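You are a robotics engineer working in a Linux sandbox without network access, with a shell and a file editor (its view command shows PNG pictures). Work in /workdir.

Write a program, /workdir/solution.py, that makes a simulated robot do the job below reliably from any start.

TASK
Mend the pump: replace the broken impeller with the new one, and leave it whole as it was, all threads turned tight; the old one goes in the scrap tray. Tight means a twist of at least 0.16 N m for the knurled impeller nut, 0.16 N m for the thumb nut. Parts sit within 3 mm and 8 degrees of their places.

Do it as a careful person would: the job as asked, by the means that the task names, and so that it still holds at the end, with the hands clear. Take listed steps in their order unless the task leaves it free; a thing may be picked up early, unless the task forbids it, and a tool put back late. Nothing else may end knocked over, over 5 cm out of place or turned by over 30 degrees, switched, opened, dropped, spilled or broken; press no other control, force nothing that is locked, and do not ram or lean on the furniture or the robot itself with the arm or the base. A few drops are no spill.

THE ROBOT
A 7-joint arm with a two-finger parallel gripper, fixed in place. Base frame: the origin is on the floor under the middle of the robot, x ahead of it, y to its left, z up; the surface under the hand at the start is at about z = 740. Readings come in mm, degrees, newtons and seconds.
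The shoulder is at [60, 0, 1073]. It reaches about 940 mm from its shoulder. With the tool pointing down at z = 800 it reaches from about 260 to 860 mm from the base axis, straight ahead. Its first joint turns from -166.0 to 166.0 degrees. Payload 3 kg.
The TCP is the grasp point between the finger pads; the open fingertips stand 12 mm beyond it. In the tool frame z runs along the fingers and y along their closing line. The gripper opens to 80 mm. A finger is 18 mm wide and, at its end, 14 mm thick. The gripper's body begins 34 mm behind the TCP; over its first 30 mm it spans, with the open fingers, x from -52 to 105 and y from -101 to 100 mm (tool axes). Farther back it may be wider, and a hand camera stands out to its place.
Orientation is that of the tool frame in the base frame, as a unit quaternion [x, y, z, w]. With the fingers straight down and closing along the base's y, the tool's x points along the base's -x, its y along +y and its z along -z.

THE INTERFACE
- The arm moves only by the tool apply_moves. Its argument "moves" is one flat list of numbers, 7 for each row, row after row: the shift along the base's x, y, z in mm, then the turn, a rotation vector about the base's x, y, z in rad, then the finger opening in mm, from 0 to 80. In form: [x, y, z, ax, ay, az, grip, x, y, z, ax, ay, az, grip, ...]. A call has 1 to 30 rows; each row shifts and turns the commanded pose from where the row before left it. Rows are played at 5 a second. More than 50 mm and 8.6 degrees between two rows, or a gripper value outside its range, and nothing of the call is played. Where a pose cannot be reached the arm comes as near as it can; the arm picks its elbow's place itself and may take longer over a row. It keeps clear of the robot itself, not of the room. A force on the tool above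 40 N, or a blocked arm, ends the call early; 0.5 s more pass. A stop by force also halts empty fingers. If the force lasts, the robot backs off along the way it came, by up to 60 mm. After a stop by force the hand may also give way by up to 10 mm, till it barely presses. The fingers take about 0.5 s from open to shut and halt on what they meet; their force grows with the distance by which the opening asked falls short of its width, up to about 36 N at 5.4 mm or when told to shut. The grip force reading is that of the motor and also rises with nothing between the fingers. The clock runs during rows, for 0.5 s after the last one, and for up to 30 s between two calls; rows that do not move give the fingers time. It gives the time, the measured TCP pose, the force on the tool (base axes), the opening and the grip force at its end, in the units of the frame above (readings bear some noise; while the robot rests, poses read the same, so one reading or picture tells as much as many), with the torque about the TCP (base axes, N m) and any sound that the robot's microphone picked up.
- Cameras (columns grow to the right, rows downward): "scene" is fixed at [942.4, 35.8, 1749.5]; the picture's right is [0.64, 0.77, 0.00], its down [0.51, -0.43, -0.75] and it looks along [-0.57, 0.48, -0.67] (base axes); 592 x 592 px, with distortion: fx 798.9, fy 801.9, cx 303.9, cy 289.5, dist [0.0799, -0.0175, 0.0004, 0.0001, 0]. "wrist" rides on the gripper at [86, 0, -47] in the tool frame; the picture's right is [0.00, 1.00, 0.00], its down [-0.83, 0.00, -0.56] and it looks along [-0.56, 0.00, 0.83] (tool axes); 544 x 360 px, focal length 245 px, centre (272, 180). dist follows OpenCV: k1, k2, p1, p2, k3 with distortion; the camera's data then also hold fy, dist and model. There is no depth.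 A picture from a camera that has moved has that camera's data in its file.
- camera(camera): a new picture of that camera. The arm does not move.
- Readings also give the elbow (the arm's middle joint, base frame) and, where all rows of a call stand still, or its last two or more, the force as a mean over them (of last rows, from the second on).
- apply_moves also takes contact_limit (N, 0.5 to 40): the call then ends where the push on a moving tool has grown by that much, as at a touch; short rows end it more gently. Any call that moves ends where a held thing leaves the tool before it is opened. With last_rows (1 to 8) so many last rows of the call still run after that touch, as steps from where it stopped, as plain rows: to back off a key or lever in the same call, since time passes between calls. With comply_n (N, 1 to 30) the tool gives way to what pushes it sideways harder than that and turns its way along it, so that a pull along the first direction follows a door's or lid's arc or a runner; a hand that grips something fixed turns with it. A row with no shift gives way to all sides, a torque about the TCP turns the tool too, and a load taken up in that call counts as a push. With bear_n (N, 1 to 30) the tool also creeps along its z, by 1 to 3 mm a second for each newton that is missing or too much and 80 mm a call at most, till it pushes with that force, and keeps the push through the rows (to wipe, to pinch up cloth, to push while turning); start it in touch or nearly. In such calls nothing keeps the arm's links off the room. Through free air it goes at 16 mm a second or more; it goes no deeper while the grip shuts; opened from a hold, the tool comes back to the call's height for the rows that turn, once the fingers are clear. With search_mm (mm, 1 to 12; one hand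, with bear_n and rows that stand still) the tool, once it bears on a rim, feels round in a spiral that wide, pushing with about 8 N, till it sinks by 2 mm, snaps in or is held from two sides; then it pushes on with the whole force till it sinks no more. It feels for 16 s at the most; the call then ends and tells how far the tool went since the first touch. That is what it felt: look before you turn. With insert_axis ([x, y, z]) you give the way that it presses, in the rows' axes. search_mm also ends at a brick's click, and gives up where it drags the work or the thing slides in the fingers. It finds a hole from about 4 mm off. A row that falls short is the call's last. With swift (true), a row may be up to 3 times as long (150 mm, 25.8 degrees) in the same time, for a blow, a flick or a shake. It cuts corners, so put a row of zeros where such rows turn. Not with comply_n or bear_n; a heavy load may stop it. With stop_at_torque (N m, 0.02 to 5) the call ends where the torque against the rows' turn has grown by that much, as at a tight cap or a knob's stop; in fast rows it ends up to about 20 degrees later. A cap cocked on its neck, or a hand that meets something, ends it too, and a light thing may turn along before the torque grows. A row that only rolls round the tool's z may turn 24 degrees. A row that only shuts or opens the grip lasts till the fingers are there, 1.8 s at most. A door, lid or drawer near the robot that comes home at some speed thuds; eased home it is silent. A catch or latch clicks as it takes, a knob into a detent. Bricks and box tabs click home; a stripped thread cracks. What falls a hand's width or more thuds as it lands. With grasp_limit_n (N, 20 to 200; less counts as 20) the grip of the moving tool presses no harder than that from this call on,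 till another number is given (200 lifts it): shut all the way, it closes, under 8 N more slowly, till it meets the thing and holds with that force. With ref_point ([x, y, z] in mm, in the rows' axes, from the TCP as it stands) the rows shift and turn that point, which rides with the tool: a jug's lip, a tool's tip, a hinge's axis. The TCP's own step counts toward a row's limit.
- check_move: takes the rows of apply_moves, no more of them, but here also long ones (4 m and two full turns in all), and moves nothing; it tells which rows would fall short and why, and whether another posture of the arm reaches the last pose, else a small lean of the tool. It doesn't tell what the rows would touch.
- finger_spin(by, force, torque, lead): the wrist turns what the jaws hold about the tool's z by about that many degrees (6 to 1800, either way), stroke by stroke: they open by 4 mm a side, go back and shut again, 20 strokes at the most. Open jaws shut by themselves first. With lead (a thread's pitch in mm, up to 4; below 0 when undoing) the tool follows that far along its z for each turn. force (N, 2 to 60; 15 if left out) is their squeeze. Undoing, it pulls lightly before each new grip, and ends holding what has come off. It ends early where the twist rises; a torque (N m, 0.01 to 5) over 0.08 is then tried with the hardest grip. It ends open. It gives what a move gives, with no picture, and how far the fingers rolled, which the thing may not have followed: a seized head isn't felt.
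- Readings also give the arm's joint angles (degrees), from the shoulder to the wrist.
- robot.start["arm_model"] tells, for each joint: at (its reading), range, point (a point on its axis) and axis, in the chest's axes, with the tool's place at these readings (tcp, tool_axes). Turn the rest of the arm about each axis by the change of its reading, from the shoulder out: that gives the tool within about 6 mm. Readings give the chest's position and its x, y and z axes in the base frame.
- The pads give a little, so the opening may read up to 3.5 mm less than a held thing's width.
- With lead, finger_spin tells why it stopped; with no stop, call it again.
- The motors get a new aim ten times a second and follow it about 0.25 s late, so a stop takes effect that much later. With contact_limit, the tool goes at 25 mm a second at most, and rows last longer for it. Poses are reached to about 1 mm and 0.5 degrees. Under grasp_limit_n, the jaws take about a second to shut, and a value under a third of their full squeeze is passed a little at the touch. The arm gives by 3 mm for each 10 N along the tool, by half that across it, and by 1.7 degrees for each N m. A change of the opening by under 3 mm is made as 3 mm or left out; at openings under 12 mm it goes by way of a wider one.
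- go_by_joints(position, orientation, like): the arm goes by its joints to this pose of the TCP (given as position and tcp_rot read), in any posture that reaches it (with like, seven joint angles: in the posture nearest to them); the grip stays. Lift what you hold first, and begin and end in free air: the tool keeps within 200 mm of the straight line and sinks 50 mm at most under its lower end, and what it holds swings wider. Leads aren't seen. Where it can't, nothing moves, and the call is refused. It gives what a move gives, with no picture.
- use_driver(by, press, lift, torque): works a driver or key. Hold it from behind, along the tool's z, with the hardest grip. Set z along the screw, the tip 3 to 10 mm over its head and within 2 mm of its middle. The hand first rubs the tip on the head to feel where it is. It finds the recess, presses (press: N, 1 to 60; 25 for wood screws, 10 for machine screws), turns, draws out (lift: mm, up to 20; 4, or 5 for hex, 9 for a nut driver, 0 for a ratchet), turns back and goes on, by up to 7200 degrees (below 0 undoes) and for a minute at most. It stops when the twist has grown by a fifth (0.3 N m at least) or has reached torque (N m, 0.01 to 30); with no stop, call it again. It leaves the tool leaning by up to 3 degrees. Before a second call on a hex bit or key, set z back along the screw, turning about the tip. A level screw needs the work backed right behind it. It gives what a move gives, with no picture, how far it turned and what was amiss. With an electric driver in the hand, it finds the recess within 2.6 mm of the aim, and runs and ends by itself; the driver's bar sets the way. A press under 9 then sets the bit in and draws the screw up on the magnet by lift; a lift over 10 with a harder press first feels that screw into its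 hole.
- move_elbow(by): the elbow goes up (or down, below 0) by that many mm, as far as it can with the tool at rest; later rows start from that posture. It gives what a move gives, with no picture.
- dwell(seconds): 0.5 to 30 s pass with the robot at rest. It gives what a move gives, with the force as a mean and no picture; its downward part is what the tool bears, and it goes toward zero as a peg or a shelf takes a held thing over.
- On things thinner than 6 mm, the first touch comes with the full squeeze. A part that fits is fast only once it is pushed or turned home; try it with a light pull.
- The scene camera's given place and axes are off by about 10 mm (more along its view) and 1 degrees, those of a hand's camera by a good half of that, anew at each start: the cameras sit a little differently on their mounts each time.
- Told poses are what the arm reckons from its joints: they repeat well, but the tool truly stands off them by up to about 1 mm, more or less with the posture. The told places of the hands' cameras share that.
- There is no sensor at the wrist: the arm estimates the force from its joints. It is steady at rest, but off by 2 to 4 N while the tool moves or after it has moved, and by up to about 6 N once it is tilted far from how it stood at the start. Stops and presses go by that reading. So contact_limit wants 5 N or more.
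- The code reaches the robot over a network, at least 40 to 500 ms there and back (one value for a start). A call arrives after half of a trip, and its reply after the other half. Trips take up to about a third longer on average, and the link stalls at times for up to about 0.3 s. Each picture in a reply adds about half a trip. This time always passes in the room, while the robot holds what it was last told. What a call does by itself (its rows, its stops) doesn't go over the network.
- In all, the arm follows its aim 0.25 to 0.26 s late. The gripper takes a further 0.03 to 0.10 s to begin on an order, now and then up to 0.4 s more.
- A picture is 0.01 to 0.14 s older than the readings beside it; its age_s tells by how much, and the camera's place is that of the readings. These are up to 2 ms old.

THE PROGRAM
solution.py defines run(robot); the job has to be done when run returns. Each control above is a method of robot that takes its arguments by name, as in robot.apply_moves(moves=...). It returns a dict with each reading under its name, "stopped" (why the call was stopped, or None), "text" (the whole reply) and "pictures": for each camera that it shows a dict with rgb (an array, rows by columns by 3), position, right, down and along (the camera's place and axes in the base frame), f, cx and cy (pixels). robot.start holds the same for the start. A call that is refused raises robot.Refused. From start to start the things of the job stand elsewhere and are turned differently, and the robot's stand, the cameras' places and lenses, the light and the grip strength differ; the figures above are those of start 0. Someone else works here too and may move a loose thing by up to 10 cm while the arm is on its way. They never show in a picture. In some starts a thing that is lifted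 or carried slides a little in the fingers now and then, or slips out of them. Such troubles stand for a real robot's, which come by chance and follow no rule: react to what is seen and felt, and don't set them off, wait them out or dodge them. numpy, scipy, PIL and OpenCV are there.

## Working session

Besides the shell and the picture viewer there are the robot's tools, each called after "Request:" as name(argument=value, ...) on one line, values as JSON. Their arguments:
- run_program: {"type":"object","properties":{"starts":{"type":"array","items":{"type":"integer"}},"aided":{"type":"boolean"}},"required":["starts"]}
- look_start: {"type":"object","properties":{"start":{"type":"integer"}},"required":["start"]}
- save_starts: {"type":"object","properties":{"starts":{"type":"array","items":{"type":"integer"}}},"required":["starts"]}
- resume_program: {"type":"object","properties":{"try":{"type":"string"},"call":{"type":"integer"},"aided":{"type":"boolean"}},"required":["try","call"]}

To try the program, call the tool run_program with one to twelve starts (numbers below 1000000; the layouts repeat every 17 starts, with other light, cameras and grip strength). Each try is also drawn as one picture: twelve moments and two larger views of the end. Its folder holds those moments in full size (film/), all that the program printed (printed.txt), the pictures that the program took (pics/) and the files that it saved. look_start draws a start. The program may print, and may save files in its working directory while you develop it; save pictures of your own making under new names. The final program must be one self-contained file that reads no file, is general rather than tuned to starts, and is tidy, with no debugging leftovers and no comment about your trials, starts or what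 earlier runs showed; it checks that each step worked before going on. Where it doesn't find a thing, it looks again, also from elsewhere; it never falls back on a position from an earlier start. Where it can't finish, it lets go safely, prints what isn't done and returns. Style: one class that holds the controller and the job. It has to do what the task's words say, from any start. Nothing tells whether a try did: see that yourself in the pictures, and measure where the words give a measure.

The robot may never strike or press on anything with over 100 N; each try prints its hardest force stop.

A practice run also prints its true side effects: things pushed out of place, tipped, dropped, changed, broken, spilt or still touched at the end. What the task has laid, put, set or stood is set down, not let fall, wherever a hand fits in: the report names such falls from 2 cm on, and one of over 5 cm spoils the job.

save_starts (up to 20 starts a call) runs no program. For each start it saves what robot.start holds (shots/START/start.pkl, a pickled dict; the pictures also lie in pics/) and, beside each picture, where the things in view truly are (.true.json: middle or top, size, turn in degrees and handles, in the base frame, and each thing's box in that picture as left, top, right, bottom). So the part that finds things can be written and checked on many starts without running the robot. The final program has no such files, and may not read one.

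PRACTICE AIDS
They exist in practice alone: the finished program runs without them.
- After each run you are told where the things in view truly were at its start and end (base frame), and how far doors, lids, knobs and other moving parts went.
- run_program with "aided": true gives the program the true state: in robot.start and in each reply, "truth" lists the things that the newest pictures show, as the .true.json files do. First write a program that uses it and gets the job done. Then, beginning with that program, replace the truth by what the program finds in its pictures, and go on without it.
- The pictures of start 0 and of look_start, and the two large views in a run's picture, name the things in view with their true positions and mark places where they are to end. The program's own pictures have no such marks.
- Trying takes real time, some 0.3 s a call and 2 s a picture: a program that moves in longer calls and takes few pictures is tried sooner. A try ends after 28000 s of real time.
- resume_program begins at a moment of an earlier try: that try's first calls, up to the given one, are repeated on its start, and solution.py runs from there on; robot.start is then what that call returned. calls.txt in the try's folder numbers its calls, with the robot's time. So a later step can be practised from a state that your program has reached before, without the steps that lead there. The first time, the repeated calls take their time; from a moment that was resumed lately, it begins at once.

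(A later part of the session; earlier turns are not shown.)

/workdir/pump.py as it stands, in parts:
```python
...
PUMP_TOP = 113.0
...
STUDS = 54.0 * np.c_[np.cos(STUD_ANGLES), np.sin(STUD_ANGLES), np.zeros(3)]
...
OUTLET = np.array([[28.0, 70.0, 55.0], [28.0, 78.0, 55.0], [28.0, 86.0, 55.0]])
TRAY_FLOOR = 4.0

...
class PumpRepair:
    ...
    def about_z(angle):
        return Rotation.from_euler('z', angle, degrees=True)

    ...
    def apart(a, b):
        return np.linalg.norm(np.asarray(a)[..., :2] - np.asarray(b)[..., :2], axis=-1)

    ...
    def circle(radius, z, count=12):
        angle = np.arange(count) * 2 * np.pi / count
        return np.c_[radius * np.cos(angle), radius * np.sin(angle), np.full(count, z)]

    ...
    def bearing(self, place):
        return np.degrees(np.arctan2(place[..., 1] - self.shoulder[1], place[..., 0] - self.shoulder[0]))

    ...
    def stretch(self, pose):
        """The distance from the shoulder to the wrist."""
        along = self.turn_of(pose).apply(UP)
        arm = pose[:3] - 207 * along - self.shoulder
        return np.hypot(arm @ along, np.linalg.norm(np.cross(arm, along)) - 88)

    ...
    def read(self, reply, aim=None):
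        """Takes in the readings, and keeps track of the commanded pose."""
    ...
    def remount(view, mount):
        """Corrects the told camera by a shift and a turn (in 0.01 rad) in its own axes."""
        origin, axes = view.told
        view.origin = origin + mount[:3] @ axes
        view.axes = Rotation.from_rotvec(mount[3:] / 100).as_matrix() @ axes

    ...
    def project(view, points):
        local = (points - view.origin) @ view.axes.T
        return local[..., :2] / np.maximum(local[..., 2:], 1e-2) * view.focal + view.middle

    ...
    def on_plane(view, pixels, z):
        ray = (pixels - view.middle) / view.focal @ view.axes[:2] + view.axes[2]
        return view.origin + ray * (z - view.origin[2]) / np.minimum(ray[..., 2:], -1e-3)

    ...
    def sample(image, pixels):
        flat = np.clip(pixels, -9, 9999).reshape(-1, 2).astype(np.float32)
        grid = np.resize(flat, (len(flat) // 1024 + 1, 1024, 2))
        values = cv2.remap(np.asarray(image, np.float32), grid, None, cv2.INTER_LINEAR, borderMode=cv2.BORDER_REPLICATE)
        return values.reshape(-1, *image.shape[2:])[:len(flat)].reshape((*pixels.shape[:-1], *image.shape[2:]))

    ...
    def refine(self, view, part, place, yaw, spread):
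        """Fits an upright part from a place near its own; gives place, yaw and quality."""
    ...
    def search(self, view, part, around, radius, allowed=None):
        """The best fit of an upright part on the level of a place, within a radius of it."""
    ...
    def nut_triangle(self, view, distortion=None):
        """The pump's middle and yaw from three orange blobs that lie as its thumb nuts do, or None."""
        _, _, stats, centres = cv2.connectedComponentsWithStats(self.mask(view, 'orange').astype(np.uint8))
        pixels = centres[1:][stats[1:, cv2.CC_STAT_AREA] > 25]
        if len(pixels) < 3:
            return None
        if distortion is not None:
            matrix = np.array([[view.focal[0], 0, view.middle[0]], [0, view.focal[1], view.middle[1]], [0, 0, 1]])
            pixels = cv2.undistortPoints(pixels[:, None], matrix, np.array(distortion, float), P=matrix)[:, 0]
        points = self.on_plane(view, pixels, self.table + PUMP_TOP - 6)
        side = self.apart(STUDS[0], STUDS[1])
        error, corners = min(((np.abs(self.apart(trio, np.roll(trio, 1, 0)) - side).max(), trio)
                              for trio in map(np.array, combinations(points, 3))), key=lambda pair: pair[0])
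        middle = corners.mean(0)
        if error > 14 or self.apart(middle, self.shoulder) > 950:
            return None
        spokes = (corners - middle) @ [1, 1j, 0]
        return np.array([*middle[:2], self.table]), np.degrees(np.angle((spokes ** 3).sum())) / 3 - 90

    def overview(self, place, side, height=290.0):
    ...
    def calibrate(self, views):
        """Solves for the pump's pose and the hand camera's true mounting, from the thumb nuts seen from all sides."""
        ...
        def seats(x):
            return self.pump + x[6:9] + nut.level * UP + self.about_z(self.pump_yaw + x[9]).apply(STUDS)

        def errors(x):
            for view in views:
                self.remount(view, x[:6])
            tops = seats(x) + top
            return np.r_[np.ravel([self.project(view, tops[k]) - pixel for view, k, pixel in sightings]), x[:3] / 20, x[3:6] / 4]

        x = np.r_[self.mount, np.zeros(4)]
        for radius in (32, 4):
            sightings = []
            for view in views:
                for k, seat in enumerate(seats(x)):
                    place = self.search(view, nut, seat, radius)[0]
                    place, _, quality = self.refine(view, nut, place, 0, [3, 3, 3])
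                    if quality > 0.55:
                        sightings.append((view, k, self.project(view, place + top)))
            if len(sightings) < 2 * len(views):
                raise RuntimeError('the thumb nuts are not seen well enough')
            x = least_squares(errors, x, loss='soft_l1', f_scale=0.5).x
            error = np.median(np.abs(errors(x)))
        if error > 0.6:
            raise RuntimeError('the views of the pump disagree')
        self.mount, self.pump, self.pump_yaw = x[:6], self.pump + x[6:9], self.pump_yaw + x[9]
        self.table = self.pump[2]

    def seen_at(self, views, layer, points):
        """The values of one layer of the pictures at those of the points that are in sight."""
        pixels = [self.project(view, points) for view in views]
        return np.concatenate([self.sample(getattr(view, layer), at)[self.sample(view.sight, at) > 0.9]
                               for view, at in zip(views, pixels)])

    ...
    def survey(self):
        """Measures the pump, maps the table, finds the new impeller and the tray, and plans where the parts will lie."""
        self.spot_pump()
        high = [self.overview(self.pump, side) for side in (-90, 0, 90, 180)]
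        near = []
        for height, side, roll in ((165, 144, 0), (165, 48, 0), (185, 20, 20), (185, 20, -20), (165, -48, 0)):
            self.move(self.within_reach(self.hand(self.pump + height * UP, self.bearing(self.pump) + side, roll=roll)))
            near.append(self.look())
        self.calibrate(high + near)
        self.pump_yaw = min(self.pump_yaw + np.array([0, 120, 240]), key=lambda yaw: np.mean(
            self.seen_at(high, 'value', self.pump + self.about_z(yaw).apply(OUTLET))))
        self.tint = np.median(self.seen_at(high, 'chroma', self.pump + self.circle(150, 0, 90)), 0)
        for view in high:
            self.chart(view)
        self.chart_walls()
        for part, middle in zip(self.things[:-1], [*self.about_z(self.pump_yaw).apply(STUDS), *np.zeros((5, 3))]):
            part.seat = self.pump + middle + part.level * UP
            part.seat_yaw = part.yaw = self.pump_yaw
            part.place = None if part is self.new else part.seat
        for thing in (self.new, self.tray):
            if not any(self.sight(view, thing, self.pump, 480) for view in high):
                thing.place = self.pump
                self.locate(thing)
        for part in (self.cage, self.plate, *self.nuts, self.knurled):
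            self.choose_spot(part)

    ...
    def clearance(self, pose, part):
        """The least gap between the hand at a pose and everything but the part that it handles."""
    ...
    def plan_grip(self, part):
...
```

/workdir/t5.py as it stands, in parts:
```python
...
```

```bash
        """Yaw, pitch and pose for gripping a loose part: if it can be, so that the part goes straight onto the pump."""
        def pose_of(yaw, pitch):
            return self.hand(part.place + (part.hold + 0.14 * abs(pitch)) * UP, yaw, pitch)

        if part.period:
            fitting = part.yaw + self.seat_hand(part) - part.seat_yaw
            for yaws in (fitting + np.arange(-2, 3) * 360, fitting + np.arange(-12, 13) * 60):
                yaw, _ = self.best_hand(part, pose_of, yaws, [0])
                pose = pose_of(yaw, 0)
                if -112 < yaw - self.bearing(pose) < 200 and self.clearance(pose, part) > 6 and self.stretch(pose) < REACH:
                    return 0, pose
        yaw, pitch = self.best_hand(part, pose_of, self.any_yaw(part.place), [0, -8, 8, -15, 15, -21, 22, 30])
        return pitch, pose_of(yaw, pitch)

    def reach_down(self, part, pose):
        """Brings the open fingers round a part, feeling for anything in their way."""
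        self.grip = part.opening
        over = self.raised(pose, part.height + 18 - part.hold)
        self.move(self.raised(pose, max(self.aim[2], over[2]) - pose[2]))
        self.move(over)
        for _ in range(3):
            if self.lower(pose[2] + 1, 8, 5) or self.pose[2] < pose[2] + 3:
                self.settle(pose)
                return
            self.move(self.raised(pose, self.pose[2] + 3 - pose[2]))
        raise RuntimeError(f'something is in the way of the fingers at the {part.name}')

    def grasp(self, part, pitch=0.0):
        """Shuts the fingers on a part at its known place, and notes how it lies in them."""
        self.jaws(0)
        if abs(self.width - part.width) > 4:
            self.jaws(part.opening + 10)
            raise RuntimeError(f'the fingers missed the {part.name}')
        self.hold(part, pitch)

    def hold(self, part, pitch=0.0):
        part.offset = self.turn_of(self.pose).inv().apply(part.place - self.pose[:3]) * [1, 0, 1]
        part.pitch, part.twist, part.slide = pitch, part.yaw - self.pose[3], 0.0
        part.untouched, part.first_look = False, None
        self.held = part

    def in_hand(self, view, state):
        """Fits the held part, starting from a state [offset, pitch, twist]; gives the state and the quality."""
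        part = self.held

        def pose_of(x):
            x = state + x
            return (view.tcp + view.rot.apply(x[:3]),
                    view.rot * self.turn_of(self.hand(np.zeros(3), 0, x[3])).inv() * self.about_z(x[4]))

        x, quality = self.fit(view, part.model, pose_of, [1.5, 1, 1, 2, 2 if part.period else 1e-2])
        return state + x, quality

    def check_grip(self):
        """Looks whether the held part has moved in the fingers since the first look, and follows it."""
        part, view = self.held, self.look()
        known = np.r_[part.offset, part.pitch, part.twist]
        if part.first_look is None:
            part.first_look = self.in_hand(view, known)
            return
        first, first_quality = part.first_look
        state, quality = self.in_hand(view, first)
        if quality < 0.85 * first_quality:
            slides = np.array([[x, 0, z] for x in np.arange(-12, 12.1) for z in np.arange(-4, 15.1)])
            guesses = []
            for pivot in np.arange(-40, 41, 4):
                offsets = Rotation.from_euler('y', -pivot, degrees=True).apply(first[:3]) + slides
                rot = view.rot * self.turn_of(self.hand(np.zeros(3), 0, first[3] + pivot)).inv() * self.about_z(first[4])
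                scores = self.match(view, part.model[::2], view.tcp + view.rot.apply(offsets), rot)
                guesses.append((scores.max(), np.r_[offsets[scores.argmax()], first[3] + pivot, first[4]]))
            fits = [self.in_hand(view, guess) for _, guess in sorted(guesses, key=lambda pair: -pair[0])[:4]]
            state, quality = max([(state, quality + 0.05), *fits], key=lambda fit: fit[1])
        change = state - first
        large = part.radius > 30
        if np.linalg.norm(change[:3]) > (0.8 if large else 1.5) or np.abs(change[3:]).max() > (1.5 if large else 5):
            known += change * [1, 0, 1, large or abs(change[3]) > 5, 1]
            part.offset, part.pitch, part.twist = known[:3], known[3], known[4]
            part.slide += np.linalg.norm(change[:3])
            part.first_look = state, quality

    def carrying(self, place, yaw, pitch=None):
        """The pose that brings the lowest point of the held part to a place."""
        part = self.held
        pitch = part.pitch if pitch is None else pitch
        pose = self.hand(place + part.radius * abs(np.sin(np.radians(pitch - part.pitch))) * UP, yaw, pitch)
        pose[:3] -= self.turn_of(pose).apply(part.offset)
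        return pose

    def pick(self, part):
        """Takes up a loose part, after a fresh look at it."""
        self.grip = part.opening
        for _ in range(5):
            expected = part.place
            pitch, pose = self.plan_grip(part)
            self.travel(self.viewpoint(part, pose))
            view = self.look()
            if not (self.sight(view, part, expected, 10) or self.sight(view, part, expected, 120)):
                self.locate(part)
                continue
            pitch, exact = self.plan_grip(part)
            if self.apart(part.place, expected) < 12 and np.abs(exact - pose)[3:].max() < 12:
                self.reach_down(part, exact)
                self.grasp(part, pitch)
                self.check_grip()
                self.rise()
                return
        raise RuntimeError(f'the {part.name} does not stay in one place')

    def set_down(self, place):
        """Lowers the held part till it is felt to stand, and lets go; gives the pose from which to look at it."""
        part = self.held
        level = float(np.clip(part.pitch, -21, 35))
        yaw, pitch = self.best_hand(part, partial(self.carrying, place), self.any_yaw(place),
                                    [level, *(pitch for pitch in (-8, 8, -14, 14, -20, 20, 27) if part is self.old)])
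        pose = self.carrying(place, yaw, pitch)
        self.travel(self.raised(pose, 60))
        self.check_grip()
        pose = self.carrying(place, yaw, pitch if part is self.old else float(np.clip(part.pitch, -21, 35)))
        self.move(self.raised(pose, 36 if part is self.old else 14))
        if part is self.old and not self.lower(pose[2] + 12, 8, 4):
            self.lower(pose[2] + 12, 8, 2)
        for _ in range(3):
            touched = not self.lower(pose[2] - 8, 6, 2)
            if self.pose[2] < pose[2] + 3 or not touched:
                break
        if self.pose[2] > pose[2] + 9:
            raise RuntimeError(f'something lies where the {part.name} was to go')
        part.place, part.yaw = place, self.pose[3] + part.twist
        self.jaws(part.opening)
        self.move(self.raised(self.aim, 75), 25)
        self.move(self.viewpoint(part, pose))

    def park(self):
        part = self.held
        if part.spot is None:
            self.choose_spot(part)
        try:
            self.set_down(part.spot)
        except RuntimeError:
            if self.held:
                self.free[self.apart(self.cells, part.spot) < part.radius] = False
                part.spot = None
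            raise
        if not self.sight(self.look(), part, part.place, 25):
            self.locate(part)

    def scrap(self):
        """Sets the broken impeller down in the tray, and checks that it lies there."""
        old, tray = self.old, self.tray
        for _ in range(4):
            expected = tray.place
            self.travel(self.within_reach(self.hand(tray.place + 160 * UP, self.bearing(tray.place) + 90, back=5)))
            if not self.sight(self.look(), tray, expected, 130):
                self.locate(tray)
            if self.apart(tray.place, expected) < 40:
                break
        nearer = np.clip(self.apart(tray.place, self.shoulder) - 765, 0, 10)
        self.set_down(tray.place - self.about_z(self.bearing(tray.place)).apply([nearer, 0, -TRAY_FLOOR]))
        if not self.in_tray(self.look()) and not any(self.in_tray(self.overview(tray.place, side, 170)) for side in (0, 90)):
            raise RuntimeError('the broken impeller is not seen in the tray')

    def in_tray(self, view):
        if not self.sight(view, self.tray, self.tray.place, 130):
            return False
        floor = self.tray.place + TRAY_FLOOR * UP
        share = self.sample(self.mask(view, 'red'), self.project(view, floor + 6 * UP + self.circle(12, 0))).mean()
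        return share < 0.2

    # ---- Threads

    def stroke_pose(self, part, end, rise):
        return self.hand(part.seat + (part.hold + rise) * UP, self.bearing(part.seat) + STROKE[end])

    def swing_back(self, part, pose):
        """Opens the fingers and turns the hand back for the next stroke."""
        level = self.hand(self.aim[:3], self.aim[3])
        self.play([self.aim, level] + self.path(level, pose, turn=23.9), part.opening)
        self.raise_elbow()

    def unscrew(self, part):
        """Undoes a nut stroke by stroke, till it follows a light pull."""
        rise, advance = part.rise, part.lead * (STROKE[1] - STROKE[0]) / 360
        self.reach_down(part, self.stroke_pose(part, 0, rise))
        for _ in range(22):
            rise = min(rise + advance, 7.0)
            end = self.stroke_pose(part, 1, rise)
            pull = [self.raised(end, 4.5)] if rise > 3.5 else []
            whole = self.play([self.aim] + self.path(self.aim, end, turn=24.1) + pull, 0)
            if abs(self.width - part.width) > 4:
                raise RuntimeError(f'the {part.name} is not between the fingers')
            if whole and pull and self.pose[2] > end[2] + 2.4 and self.force[2] > -6:
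                part.place = self.pose[:3] - part.hold * UP
                self.hold(part)
                self.check_grip()
                self.move(self.raised(self.aim, 12), 4)
                return
            if whole and pull:
                self.play([end])
            self.swing_back(part, self.stroke_pose(part, 0, rise))
        part.untouched = False
        raise RuntimeError(f'the {part.name} does not come off')

    def tighten(self, part):
        """Runs a nut down till the twist rises, and then turns it to the torque."""
        rise, advance = max(part.rise, 0), part.lead * (STROKE[1] - STROKE[0]) / 360
        for _ in range(22):
            rise = max(rise - advance, 0)
            whole = self.play([self.aim] + self.path(self.aim, self.stroke_pose(part, 0, rise), turn=24.1), 0, stop_at_torque=0.2)
            if abs(self.width - part.width) > 4:
                raise RuntimeError(f'the {part.name} is not between the fingers')
            self.swing_back(part, self.stroke_pose(part, 1, rise))
            if not whole and rise < 1.5 and self.torque_down(part):
                return
        raise RuntimeError(f'the {part.name} does not get tight')

    def torque_down(self, part):
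        self.settle(self.stroke_pose(part, 1, 0))
        reply = self.robot.finger_spin(by=120, force=60, torque=TIGHT)
        self.read(reply)
        self.grip = part.opening
        tight = 'torque' in (reply['stopped'] or '')
        if tight:
            start = self.hand(part.seat + part.hold * UP, self.aim[3])
            self.settle(start)
            self.play([self.aim] + self.path(self.aim, start - [0, 0, 0, 24, 0, 0], turn=4), 0)
            self.jaws(part.opening)
        else:
            self.swing_back(part, self.stroke_pose(part, 1, 0))
        return tight

    # ---- Push fits

    def pull_impeller(self):
        """Draws the broken impeller off its shaft, with a new grip whenever the fingers have crept up its hub."""
        part = self.old
        pose = self.hand(self.knurled.seat + (part.level - self.knurled.level + part.hold) * UP, self.seat_hand(part))
        self.grip = part.opening
        self.travel(self.raised(pose, 45))
        for _ in range(12):
            self.settle(self.raised(pose, self.aim[2] - pose[2]))
            for _ in range(3):
                before = self.pose[2]
                if self.lower(pose[2] - 3, 6, 2) or self.pose[2] < pose[2] + 1 or self.pose[2] > before - 1:
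                    break
            start = self.raised(pose, self.pose[2] + 0.6 - pose[2])
            self.move(start)
            self.jaws(0)
            self.glide(self.raised(self.aim, 19), 5)
            if self.force[2] > -9 and abs(self.width - part.width) < 3:
                self.glide(self.raised(self.aim, 14), 5)
            if self.force[2] > -9 and abs(self.width - part.width) < 3:
                part.place = self.pose[:3] - (part.hold + 3) * UP
                self.hold(part)
                self.check_grip()
                return
            self.play([self.raised(self.aim, min(0, self.force[2]) / 2.5)])
            self.jaws(part.opening)
            self.move(self.raised(pose, self.pose[2] + 2 - pose[2]))
        raise RuntimeError('the broken impeller does not come off')

    def press_home(self, part, pose):
        """Pushes the impeller down its shaft till it goes no further; tells whether it got to its seat."""
        for _ in range(4):
            depth = max(self.pose[2] - 8, pose[2] - 0.8) - 12
            before = self.pose[2]
            self.glide(np.r_[self.aim[:2], depth, self.aim[3:]], 2)
            if self.pose[2] < pose[2] + 0.3 or self.pose[2] > before - 1:
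                break
        self.play([np.r_[self.aim[:2], self.pose[2], self.aim[3:]]])
        return self.pose[2] < pose[2] + 2

    def slip_on(self, part):
        """Brings the held part over its studs or shaft and lowers it on by feel."""
        def over_seat():
            if not part.period:
                return self.carrying(part.seat, self.bearing(part.seat) + STROKE[1])
            return self.carrying(part.seat, self.nearest(part.seat_yaw - part.twist, self.seat_hand(part), part.period))

        hover = part.tip - part.level + 4
        self.travel(self.raised(over_seat(), hover + 8))
        for x, y, turn in ((0, 0, 0), (0, 0, 0), (1, 0, 0), (-1, 0, 0), (0, 1, 1), (0, -1, -1), (2, 0, 2), (-2, 0, -2)):
            self.check_grip()
            if abs(part.pitch) > 5 or part.slide > 7:
                return False
            turn *= 4 if part is self.new else 0.5
            pose = over_seat() + [*self.about_z(self.aim[3]).apply([0.9 * x, 0.9 * y, 0]), turn, 0, 0]
            self.settle(self.raised(pose, hover))
            if self.sink(part, pose):
                part.rise = self.pose[2] - pose[2]
                part.place = part.seat + part.rise * UP
                self.jaws(part.opening)
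                return True
            self.move(self.raised(pose, hover), 4)
        return False

    def sink(self, part, pose):
        """Lowers a part whose holes are over the tips; tells whether they went in."""
        tips = pose[2] + part.tip - part.level
        self.lower(tips - 9 if part.period else pose[2] + 3, 5.5, 1.2)
        if self.pose[2] > tips - 3:
            return False
        if part is self.new:
            self.lower(pose[2] + 12, 8, 2)
            return self.press_home(part, self.hand(part.seat + part.hold * UP, pose[3]))
        for _ in range(5 if part.period else 0):
            if self.lower(pose[2] - 6, 8, 2.5) or self.pose[2] < pose[2] + 1.5:
                break
        return not part.period or self.pose[2] < pose[2] + 12

    # ---- The job

    def take_off(self, part):
        if not self.held:
            if part.untouched and part.spot is not None:
                self.check_spot(part)
            self.grip = part.opening
            if not self.on_seat(part):
                self.locate(part)
                if part is not self.old:
                    return
                self.pick(part)
            elif part.lead:
                self.unscrew(part)
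            elif part is self.old:
                self.pull_impeller()
            else:
                self.reach_down(part, self.hand(part.place + part.hold * UP, self.seat_hand(part)))
                self.grasp(part)
                self.check_grip()
                self.move(self.raised(self.aim, part.tip - part.level + 4), 6)
        if part is self.old:
            self.scrap()
        else:
            self.park()

    def put_on(self, part):
        seated = not self.held and self.apart(part.place, self.pump) < PUMP_RADIUS and self.on_seat(part)
        if not seated:
            if not self.held:
                self.pick(part)
            if not self.slip_on(part):
                self.park()
                raise RuntimeError(f'the {part.name} needs a new grip')
        if part.lead:
            pose = self.stroke_pose(part, 1, max(part.rise, 0))
            if seated:
                self.reach_down(part, pose)
            self.settle(pose)
            self.tighten(part)
        elif seated and part is self.new and part.rise > 1:
            self.reach_down(part, self.hand(part.place + part.hold * UP, self.seat_hand(part)))
            self.jaws(0)
            self.press_home(part, self.hand(part.seat + part.hold * UP, self.aim[3]))
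            self.jaws(part.opening)
        if not self.on_seat(part) or part.rise > 2:
            raise RuntimeError(f'the {part.name} is not seen on its seat')
        part.spot = None

    def attempt(self, step):
        """Runs a step till its own checks pass; gives what stood in the way if they never do."""
        trouble = None
        for _ in range(7):
            try:
                if trouble:
                    self.get_clear()
                step()
                return None
            except (RuntimeError, self.robot.Refused) as error:
                trouble = error
        return trouble

    def get_clear(self):
        if not self.held:
            self.read(self.robot.dwell(seconds=1.0))
            self.jaws(max(self.grip, self.width + 10, 34) if self.width < 60 else 80)
        self.rise()

    def withdraw(self):
        """Sets down what is still held, and takes the hand up and away from the work."""
        if self.held:
            self.park()
        self.get_clear()
        self.move(self.within_reach(self.raised(self.aim, max(0, self.table + 280 - self.aim[2]))))

    def steps(self):
        layers = [*self.nuts, self.cage, self.plate, self.knurled]
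        return [('survey the bench', self.survey),
                *((f'take off the {part.name}', partial(self.take_off, part)) for part in [*layers, self.old]),
                *((f'fit the {part.name}', partial(self.put_on, part)) for part in [self.new, *reversed(layers)])]

    def work(self):
        steps = self.steps()
        while steps:
            trouble = self.attempt(steps[0][1])
            if trouble:
                print(f'Stopped: {trouble}. Not done: ' + '; '.join(title for title, _ in steps) + '.')
                break
            steps.pop(0)
        if self.attempt(self.withdraw):
            print('Not done: taking the hand clear.')
        elif not steps:
            print('The pump is mended, and the broken impeller lies in the scrap tray.')


def run(robot):
    PumpRepair(robot).work()
EOF
cat > dev.py <<'EOF'


# ======================= development harness =======================
import pickle, traceback, time, json
STOP_AFTER = None
class Dev(PumpRepair):
    def __init__(self, robot):
        self.f = open('log.txt', 'w'); self.depth = 0; self.n = 0; self.truth = []; self.calls = 0
        for name in ('apply_moves', 'camera', 'finger_spin', 'go_by_joints', 'move_elbow', 'dwell'):
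            pass
        self.raw = robot
        super().__init__(Record(start=robot.start, Refused=robot.Refused, **{n: partial(self.call, n) for n in
                         ('apply_moves', 'camera', 'finger_spin', 'go_by_joints', 'move_elbow', 'dwell')}))
    def log(self, *a):
        print('  ' * self.depth + ' '.join(self.fmt(x) for x in a), file=self.f, flush=True)
    def fmt(self, x):
        if isinstance(x, Record): return getattr(x, 'name', 'view%s' % getattr(x, 'n', ''))
        if isinstance(x, np.ndarray): return str(np.round(x.astype(float), 1).tolist()) if x.size < 12 else 'arr'
        if isinstance(x, (float, np.floating)): return '%.2f' % x
        if isinstance(x, (tuple, list)): return '(' + ' '.join(self.fmt(y) for y in x[:8]) + ')'
        return 'fn' if callable(x) else str(x)
    def call(self, name, **kw):
        self.calls += 1
        r = getattr(self.raw, name)(**kw)
        if name == 'camera':
            self.truth = r.get('truth') or []; self.pic = r['pictures'][kw['camera']]
        else:
            m = np.array(kw.pop('moves', [0] * 7)).reshape(-1, 7)
            extra = r['text'].split('chest axes')[1].split('\n', 1)[-1].replace('\n', ' | ')[:200] if '\n' in r['text'].split('chest axes')[1] else ''
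            self.log('#%d' % self.calls, r['time_s'], name if name != 'apply_moves' else '%dr %s a%.0f g%.0f' % (len(m), np.round(m[:, :3].sum(0), 1).tolist(), np.degrees(m[:, 5].sum()), m[-1, 6]),
                     kw if name != 'go_by_joints' and kw else '', '->', r['position'], 'F', r['force'], 'Tz', r['ft_torque'][2], 'w', r['gripper_width'], 'gf', r['grasp_force'], 'j3', r['joint angles'][2], extra)
            if 'sound' in extra or 'heard' in extra: print(r['time_s'], extra[:100])
        return r
    def look(self):
        v = super().look(); self.n += 1; v.n = self.n
        pic = dict(self.pic); pic['rgb'] = cv2.imencode('.png', np.asarray(pic['rgb'], np.uint8)[..., ::-1], [cv2.IMWRITE_PNG_COMPRESSION, 3])[1]
        h = self.held
        pickle.dump(dict(pic=pic, truth=self.truth, width=self.width, mount=self.mount, lens=vars(self.lens), tint=self.tint, table=self.table, pump=self.pump, pump_yaw=self.pump_yaw, pose=self.pose,
                         held=h and dict(name=h.name, state=np.r_[h.offset, h.pitch, h.twist], first=h.first_look)), open('L%03d.pkl' % self.n, 'wb'))
        self.log('#%d LOOK' % self.calls, self.n, self.pose); return v
    def true(self, part, place):
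        key = {'impeller nut': 'knurled', 'scrap tray': 'scrap tray'}.get(part.name, part.name.rstrip(' 123'))
        ts = [t for t in self.truth if key in t['name'] and 'centre' in t]
        if not ts or place is None: return 'truth -'
        t = min(ts, key=lambda t: np.linalg.norm(np.array(t['centre']) - place))
        c = np.array(t['centre']) - [0, 0, part.height / 2]
        return 'truth %s yaw %s tilt %s err %s' % (c.tolist(), t['yaw'], t.get('tilt'), np.round(place - c, 1).tolist())
    def refine(self, view, part, *a):
        r = super().refine(view, part, *a); self.lastfit = r; return r
    def search(self, view, part, around, radius, allowed=None):
        t = time.time(); r = super().search(view, part, around, radius, allowed)
        if self.wall is not None: self.log('search', part, view, 'R', radius, r, self.true(part, r[0]), 't', time.time() - t)
        return r
    def on_seat(self, part):
        s = part.seat.copy(); r = super().on_seat(part); self.log('seat', part, r, self.lastfit, 'd', self.lastfit[0] - s, 'dyaw', self.lastfit[1] - self.pump_yaw, self.true(part, self.lastfit[0])); return r
    def check_grip(self):
        p = self.held; self.fits = []; super().check_grip()
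        place = self.pose[:3] + self.turn_of(self.pose).apply(p.offset)
        self.log('grip', p, 'state', np.r_[p.offset, p.pitch, p.twist], 'slide', p.slide, 'first', p.first_look, 'fits', self.fits[:1], max(self.fits, key=lambda f: f[1]) if len(self.fits) > 1 else '', self.true(p, place))
        if p.slide: print('%.0f slid' % self.reply['time_s'], p.name, self.fmt(np.r_[p.offset, p.pitch]))
    def in_hand(self, view, state):
        r = super().in_hand(view, state); self.fits.append(r); return r
    def calibrate(self, views):
        super().calibrate(views); self.log('calib', self.mount, self.pump, self.pump_yaw, self.true(self.cage, self.pump + 70 * UP))
    def attempt(self, step):
        def wrapped():
            try: step()
            except Exception as e:
                self.log('TROUBLE', repr(e)); print('%.0f' % self.reply['time_s'], 'TROUBLE', str(e)[:90])
                if not isinstance(e, (RuntimeError, self.robot.Refused)): traceback.print_exc(file=self.f); traceback.print_exc()
                elif self.truth:
                    self.call('camera', camera='scene'); self.log('scene truth', json.dumps([(t['name'], t.get('centre'), t.get('tilt')) for t in self.truth]))
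                raise
        r = super().attempt(wrapped)
        self.k = getattr(self, 'k', 0) + 1
        skip = ('robot', 'raw', 'f', 'pic', 'reply', 'cells')
        pickle.dump({k: v for k, v in vars(self).items() if k not in skip}, open('state%02d.pkl' % self.k, 'wb'))
        self.log('STEP', self.k, 'call', self.calls, 'time', self.reply['time_s'], r, [(p, p.spot) for p in self.things if p.spot is not None] if self.k == 1 else '')
        return r
    def steps(self):
        return super().steps()[:STOP_AFTER]
def _trace(name):
    base = getattr(Dev, name)
    def f(self, *a, **k):
        self.log('>' + name, *a); self.depth += 1
        try: return base(self, *a, **k)
        finally: self.depth -= 1
    setattr(Dev, name, f)
for _n in 'take_off put_on pick park scrap locate unscrew tighten torque_down pull_impeller press_home slip_on sink reach_down set_down check_spot settle'.split():
    if hasattr(Dev, _n): _trace(_n)
def run(robot):
    d = Dev(robot); d.work(); print('t', d.reply['time_s'], 'pics', d.n, 'calls', d.calls)
EOF
cat > mk.sh <<'EOF'
#!/bin/bash
# usage: mk.sh ['extra python']
cd /workdir; cat pump.py dev.py > solution.py; echo "$1" >> solution.py; python3 -m pyflakes solution.py 2>/dev/null | grep -v redefinition; python3 -c "import solution"
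EOF
./mk.sh
cat > t5.py <<'EOF'
import pickle,sys,time,json
from pump import *
def make(st):
    S=pickle.load(open(f'shots/{st}/start.pkl','rb')); r=Record(start=S,Refused=KeyError); return PumpRepair(r),r
if __name__=='__main__':
  for st in list(range(60))+[69,70,73]:
    P,r=make(st); pic=r.start['pictures']['scene']
    s=P.nut_triangle(P.view_of(pic),pic.get('dist'))
    T=json.load(open(f'shots/{st}/pics/000_scene.true.json'))['things']; c=[t for t in T if t['name']=='strainer cage'][0]
    print(st, None if s is None else (np.round(s[0][:2]-c['centre'][:2]).tolist(), round((s[1]-c['yaw']+60)%120-60)), end='; ')
EOF
python3 t5.py
```

```text
0 ([-13.0, 18.0], 2); 1 ([9.0, -2.0], -1); 2 ([3.0, -3.0], 0); 3 ([18.0, 4.0], 0); 4 ([-10.0, 7.0], -1); 5 ([-6.0, -15.0], 0); 6 ([-21.0, 24.0], 0); 7 ([22.0, 7.0], 0); 8 ([2.0, 10.0], 1); 9 ([7.0, -3.0], 1); 10 ([-5.0, 7.0], 0); 11 ([23.0, -29.0], 1); 12 ([-4.0, 2.0], 1); 13 ([-26.0, -16.0], -1); 14 ([1.0, -20.0], 0); 15 ([2.0, 4.0], -1); 16 ([-3.0, -3.0], -1); 17 ([-7.0, 29.0], 1); 18 ([-0.0, 19.0], 0); 19 ([-2.0, 0.0], 0); 20 ([-7.0, 13.0], 0); 21 ([8.0, -19.0], 0); 22 ([15.0, -4.0], 0); 23 ([-19.0, 1.0], -1); 24 ([19.0, 8.0], -1); 25 ([4.0, -12.0], 0); 26 ([29.0, -53.0], 0); 27 ([4.0, 3.0], -1); 28 ([7.0, 8.0], 0); 29 ([-29.0, -23.0], 1); 30 ([24.0, -12.0], 0); 31 ([2.0, 1.0], 0); 32 ([-42.0, 16.0], 1); 33 ([8.0, -17.0], -1); 34 ([-5.0, 9.0], 0); 35 ([13.0, 11.0], -1); 36 ([-15.0, -17.0], -1); 37 ([9.0, -3.0], 1); 38 ([11.0, 10.0], -1); 39 ([15.0, -19.0], 1); 40 ([180.0, 237.0], 38); 41 ([-5.0, 1.0], 0); 42 ([4.0, -18.0], 1); 43 ([21.0, 12.0], 0); 44 ([6.0, 8.0], 0); 45 ([28.0, -29.0], 0); 46 ([11.0, 1.0], 1); 47 ([5.0, 1.0], 0); 48 ([-9.0, 5.0], 0); 49 ([-12.0, -5.0], 0); 50 ([-15.0, 5.0], 0); 51 ([-4.0, 19.0], 0); 52 ([0.0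, 15.0], -2); 53 ([-10.0, -2.0], 0); 54 ([14.0, -13.0], 1); 55 ([18.0, 8.0], -1); 56 ([-10.0, 21.0], 0); 57 ([-8.0, 11.0], 0); 58 ([-29.0, -2.0], 0); 59 ([14.0, 11.0], 1); 69 ([-1.0, 8.0], 0); 70 ([8.0, -2.0], 0); 73 ([-21.0, -12.0], 1); 
```

```bash
cd /workdir && python3 - <<'EOF'
import re
s=open('pump.py').read()
old=s[s.index("        points = self.on_plane(view, pixels, self.table + PUMP_TOP - 6)"):s.index("        spokes = (corners - middle)")]
new='''        points = self.on_plane(view, pixels, self.table + PUMP_TOP - 6)
        trios = points[list(combinations(range(len(points)), 3))]
        errors = np.abs(self.apart(trios, np.roll(trios, 1, 1)) - self.apart(STUDS[0], STUDS[1])).max(1)
        middles = trios.mean(1)
        cage = self.sample(view.value, self.project(view, middles[:, None] + self.circle(35, -8))).mean(1)
        errors[(cage > 0.75 * np.median(view.value)) | (self.apart(middles, self.shoulder) > 900)] = np.inf
        if errors.min() > 14:
            return None
        corners, middle = trios[errors.argmin()], middles[errors.argmin()]
'''
s=s.replace(old,new); open('pump.py','w').write(s)
EOF
python3 t5.py | tr ';' '\n' | grep -E "None|[0-9]{3}\."; cat > t6.py <<'EOF'
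from t5 import *
tiles=[]
for st in (0,1,3,6,7,9,10,12,13,15,16):
    P,r=make(st); D=[pickle.load(open(f'runs/019_start{st}/c{k}.pkl','rb')) for k in range(10)]
    def look(d):
        r.camera=lambda camera:{'pictures':{'wrist':d['pic']}}; P.width=d['w']; return P.look()
    V=[look(d) for d in D]; high=V[:3]; t=time.time()
    P.pump,P.pump_yaw=P.nut_triangle(V[1]); c=[t for t in D[0]['truth'] if t['name']=='strainer cage'][0]
    print(st,'coarse',np.round(P.pump[:2]-c['centre'][:2]),end=' ')
    it=iter(high+[V[0]]); it2=iter([V[3],V[4],V[8],V[9],V[5]])
    P.spot_pump=lambda:None; P.overview=lambda *a:next(it); P.move=lambda *a:None; P.look=lambda:next(it2); P.locate=lambda th:print('LOCATE',th.name)
    P.survey()
    print(np.round(P.pump-[*c['centre'][:2],740],1),round(P.pump_yaw-c['yaw'],1),np.round(P.new.place),round(P.new.yaw),np.round(P.tray.place),round(P.tray.yaw),[(t['centre'],t['yaw']) for t in D[1]['truth'] if t['name'] in('new impeller','scrap tray')],round(time.time()-t,1))
    if P.apart(P.new.place,P.pump)>1:
        p,pose=P.plan_grip(P.new); print('    grip',p,round(pose[3]-P.bearing(pose)),round(P.clearance(pose,P.new)),round(P.stretch(pose)))
    im=np.dstack([P.free*110,P.free*140,P.free*110+(P.wall<0)*120]).astype(np.uint8); im=cv2.resize(im,None,fx=2,fy=2,interpolation=cv2.INTER_NEAREST)
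    px=lambda p:tuple(np.round((p[:2]+600)/2.5).astype(int))
    for th in P.things:
        if th.spot is not None: cv2.circle(im,px(th.spot),int(th.radius/2.5),(0,255,255),1)
        cv2.circle(im,px(th.place),int(th.radius/2.5),(255,255,255),1)
    cv2.circle(im,px(P.shoulder),300,(255,0,0),1); cv2.circle(im,px(P.shoulder),4,(255,0,0),-1)
    tiles.append(im[::-1][80:540,60:560] if st!=9 else im[::-1][190:650,180:680])
tiles.append(tiles[0]*0)
cv2.imwrite('v/a.png',np.vstack([np.hstack(tiles[i:i+4]) for i in range(0,12,4)]))
EOF
python3 t6.py
```

```text
0 coarse [-4.  1.] [-0.8  0.5  0.4] 0.1 [314. 518. 740.] -15 [393. 686. 740.] 25 [([315.0, 517.0, 753.0], 45.0), ([395.0, 687.0, 755.0], -63.0)] 2.1
    grip 0 11 13 499
1 coarse [-2.  7.] [-1.2 -0.4 -0.5] -0.1 [334. 538. 740.] -12 [184. 563. 740.] -20 [([336.0, 539.0, 753.0], -78.0), ([186.0, 565.0, 755.0], -19.0)] 1.9
    grip 0 15 26 526
3 coarse [1. 2.] [-0.2  0.  -0.3] 120.0 [392. 600. 740.] 92 [394. 786. 740.] -29 [([393.0, 600.0, 753.0], 91.0), ([396.0, 786.0, 755.0], -29.0)] 1.9
    grip 0 1 33 606
6 coarse [5. 0.] [-0.2  0.3  0.3] 0.1 [123. 761. 740.] 29 [289. 620. 740.] 31 [([124.0, 760.0, 753.0], 17.0), ([292.0, 619.0, 755.0], 121.0)] 2.0
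    grip 0 75 -4 683
7 coarse [ 3. -4.] [ 0.5 -0.7 -0.5] -0.1 [244. 582. 740.] 17 [352. 739. 740.] -21 [([244.0, 584.0, 753.0], 44.0), ([352.0, 743.0, 755.0], -21.0)] 2.0
    grip 0 34 30 532
9 coarse [ 4. -5.] [-0.5 -0.7 -0.8] 0.0 [410. 506. 739.] -21 [691. 106. 739.] 21 [([411.0, 507.0, 753.0], 38.0), ([695.0, 106.0, 755.0], 20.0)] 2.2
    grip 0 -46 21 537
10 coarse [ 4. -8.] [-0.4 -0.5 -1.1] 120.5 [314. 490. 739.] 122 [361. 632. 739.] 2 [([313.0, 490.0, 753.0], 179.0), ([363.0, 632.0, 755.0], 0.0)] 1.9
    grip 0 30 14 475
12 coarse [ 8. -3.] [ 0.2 -0.2 -0.4] 120.0 [114. 442. 740.] 125 [384. 626. 740.] -28 [([113.0, 442.0, 753.0], -173.0), ([386.0, 628.0, 755.0], -28.0)] 1.9
    grip -8 -15 17 349
13 coarse [-3. -2.] [-0.8  0.3 -0.1] 0.1 [387. 564. 740.] 9 [394. 768. 740.] -16 [([389.0, 564.0, 753.0], -130.0), ([397.0, 768.0, 755.0], -15.0)] 2.1
    grip 0 39 39 573
15 coarse [ 5. -2.] Traceback (most recent call last):
  File "/workdir/t6.py", line 12, in <module>
    P.survey()
    ~~~~~~~~^^
  File "/workdir/pump.py", line 547, in survey
    self.calibrate(high + near)
    ~~~~~~~~~~~~~~^^^^^^^^^^^^^
  File "/workdir/pump.py", line 504, in calibrate
    raise RuntimeError('the thumb nuts are not seen well enough')
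RuntimeError: the thumb nuts are not seen well enough
```

View /workdir/v/a.png

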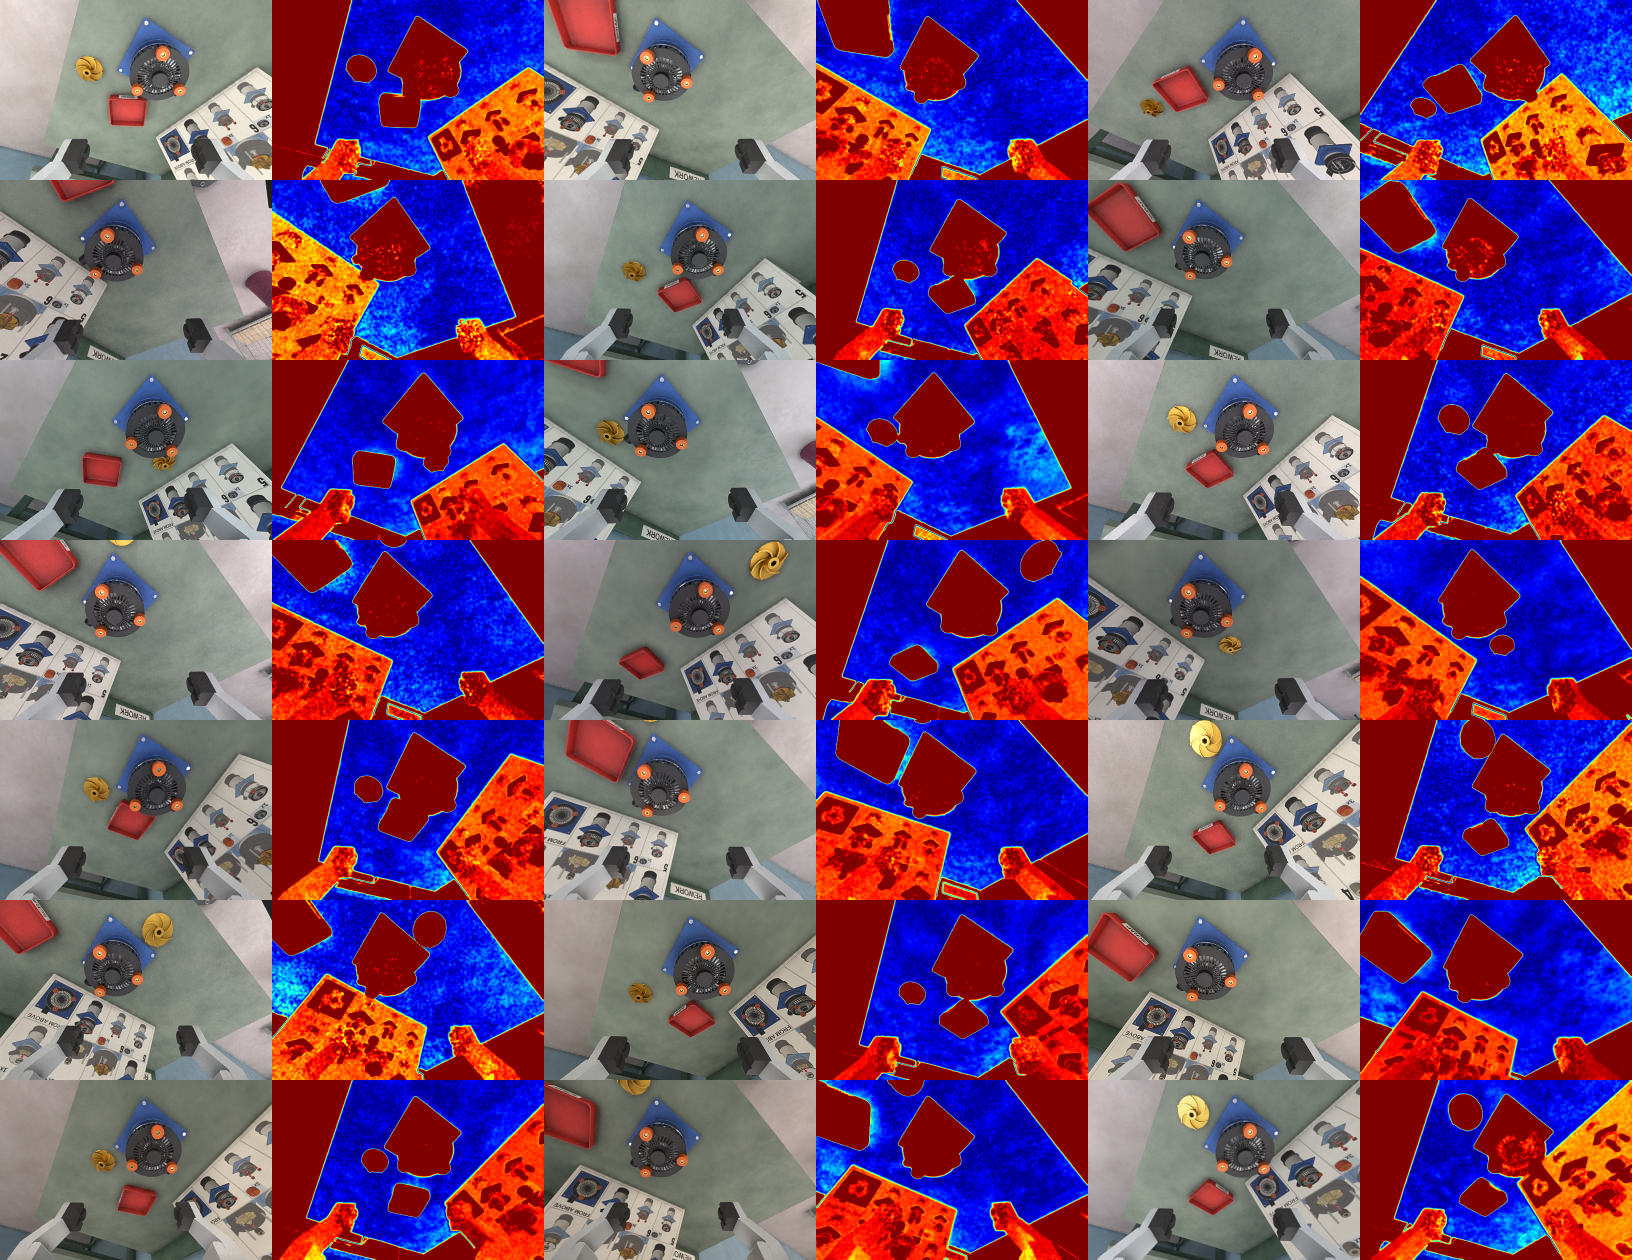

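```bash
cd /workdir && python3 - <<'EOF'
s=open('pump.py').read()
def rep(a,b,n=1):
    global s
    assert s.count(a)>=1,a
    s=s.replace(a,b)
rep('''    def calibrate(self, views):''','''    def calibrate(self, views, radius):''')
rep('''        x = np.r_[self.mount, np.zeros(4)]
        for radius in (32, 4):
            sightings = []
            for view in views:
                for k, seat in enumerate(seats(x)):
                    place = self.search(view, nut, seat, radius)[0]
                    place, _, quality = self.refine(view, nut, place, 0, [3, 3, 3])
                    if quality > 0.55:
                        sightings.append((view, k, self.project(view, place + top)))
            if len(sightings) < 2 * len(views):
                raise RuntimeError('the thumb nuts are not seen well enough')
            x = least_squares(errors, x, loss='soft_l1', f_scale=0.5).x
            error = np.median(np.abs(errors(x)))
        if error > 0.6:
            raise RuntimeError('the views of the pump disagree')
''','''        x, sightings = np.r_[self.mount, np.zeros(4)], []
        for view in views:
            self.remount(view, self.mount)
            for k, seat in enumerate(seats(x)):
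                place, _, quality = self.refine(view, nut, self.search(view, nut, seat, radius)[0], 0, [3, 3, 3])
                if quality > 0.5:
                    sightings.append((view, k, self.project(view, place + top)))
        if len(sightings) < 1.5 * len(views):
            raise RuntimeError('the thumb nuts are not seen well enough')
        x = least_squares(errors, x, loss='soft_l1', f_scale=0.5).x
        if np.median(np.abs(errors(x))) > 0.7:
            raise RuntimeError('the views of the pump disagree')
''')
rep('''        near = []
''','''        self.calibrate(high, 40)
        near = []
''')
rep("((165, 144, 0), (165, 48, 0), (185, 20, 20), (185, 20, -20), (165, -48, 0))","((175, 144, 0), (175, 48, 0), (190, 20, 20), (190, 20, -20), (175, -48, 0))")
rep('''        self.calibrate(high + near)
        self.pump_yaw = min(self.pump_yaw + np.array([0, 120, 240]), key=lambda yaw: np.mean(
            self.seen_at(high, 'value', self.pump + self.about_z(yaw).apply(OUTLET))))
''','''        for radius in (20, 4):
            self.calibrate(high + near, radius)
        self.pump_yaw = min(self.pump_yaw + np.array([0, 120, -120]), key=lambda yaw: np.mean(
            self.seen_at(high, 'chroma', self.pump + self.about_z(yaw).apply(BASE_CORNERS))[:, 1]))
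''')
rep("TRAY_FLOOR =","BASE_CORNERS = np.array([[x * a, y * b, 6.0] for x in (-1, 1) for y in (-1, 1) for a, b in ((70, 55), (55, 70), (70, 70))])\nTRAY_FLOOR =")
open('pump.py','w').write(s)
s=open('dev.py').read()
rep("def calibrate(self, views):\n        super().calibrate(views)","def calibrate(self, views, radius):\n        super().calibrate(views, radius)")
open('dev.py','w').write(s)
EOF
python3 t6.py
```

```text
0 coarse [-4.  1.] [-0.8  0.5  0.4] 0.1 [314. 518. 740.] 23 [393. 689. 740.] 27 [([315.0, 517.0, 753.0], 45.0), ([395.0, 687.0, 755.0], -63.0)] 2.2
    grip 0 49 30 499
1 coarse [-2.  7.] [-1.2 -0.4 -0.5] -0.1 [333. 538. 740.] -10 [184. 563. 740.] -20 [([336.0, 539.0, 753.0], -78.0), ([186.0, 565.0, 755.0], -19.0)] 2.0
    grip 0 17 26 526
3 coarse [1. 2.] [-0.2  0.1 -0.3] 0.0 [392. 600. 740.] 28 [394. 786. 740.] -29 [([393.0, 600.0, 753.0], 91.0), ([396.0, 786.0, 755.0], -29.0)] 2.2
    grip 0 57 31 606
6 coarse [5. 0.] [-0.2  0.3  0.3] 0.1 [123. 761. 740.] 15 [290. 621. 740.] 31 [([124.0, 760.0, 753.0], 17.0), ([292.0, 619.0, 755.0], 121.0)] 2.2
    grip 0 75 -4 683
7 coarse [ 3. -4.] [ 0.5 -0.7 -0.5] -0.1 [244. 582. 739.] 19 [352. 739. 739.] -21 [([244.0, 584.0, 753.0], 44.0), ([352.0, 743.0, 755.0], -21.0)] 2.1
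    grip 0 36 30 532
9 coarse [ 4. -5.] [-0.5 -0.7 -0.8] 0.0 [410. 506. 739.] -23 [691. 106. 739.] 21 [([411.0, 507.0, 753.0], 38.0), ([695.0, 106.0, 755.0], 20.0)] 2.1
    grip 0 -108 39 537
10 coarse [ 4. -8.] [-0.4 -0.5 -1.1] 0.5 [314. 490. 739.] 2 [361. 632. 739.] 1 [([313.0, 490.0, 753.0], 179.0), ([363.0, 632.0, 755.0], 0.0)] 2.0
    grip 0 30 14 475
12 coarse [ 8. -3.] [ 0.2 -0.2 -0.4] 0.0 [114. 442. 740.] 5 [384. 626. 740.] -29 [([113.0, 442.0, 753.0], -173.0), ([386.0, 628.0, 755.0], -28.0)] 2.3
    grip -8 -15 18 349
13 coarse [-3. -2.] [-0.8  0.3 -0.1] 0.1 [387. 564. 740.] -12 [395. 768. 740.] -16 [([389.0, 564.0, 753.0], -130.0), ([397.0, 768.0, 755.0], -15.0)] 2.2
    grip 0 18 40 573
15 coarse [ 5. -2.] [-0.4 -0.4 -0.6] -0.0 [290. 582. 739.] -7 [373. 766. 739.] 17 [([291.0, 583.0, 753.0], -8.0), ([375.0, 769.0, 755.0], 16.0)] 2.3
    grip 0 75 30 547
16 coarse [ 3. -4.] [ 0.1  0.1 -0.4] 0.0 [161. 476. 740.] 28 [385. 653. 740.] -8 [([161.0, 476.0, 753.0], 87.0), ([389.0, 662.0, 755.0], -99.0)] 2.2
    grip 0 40 12 411
```

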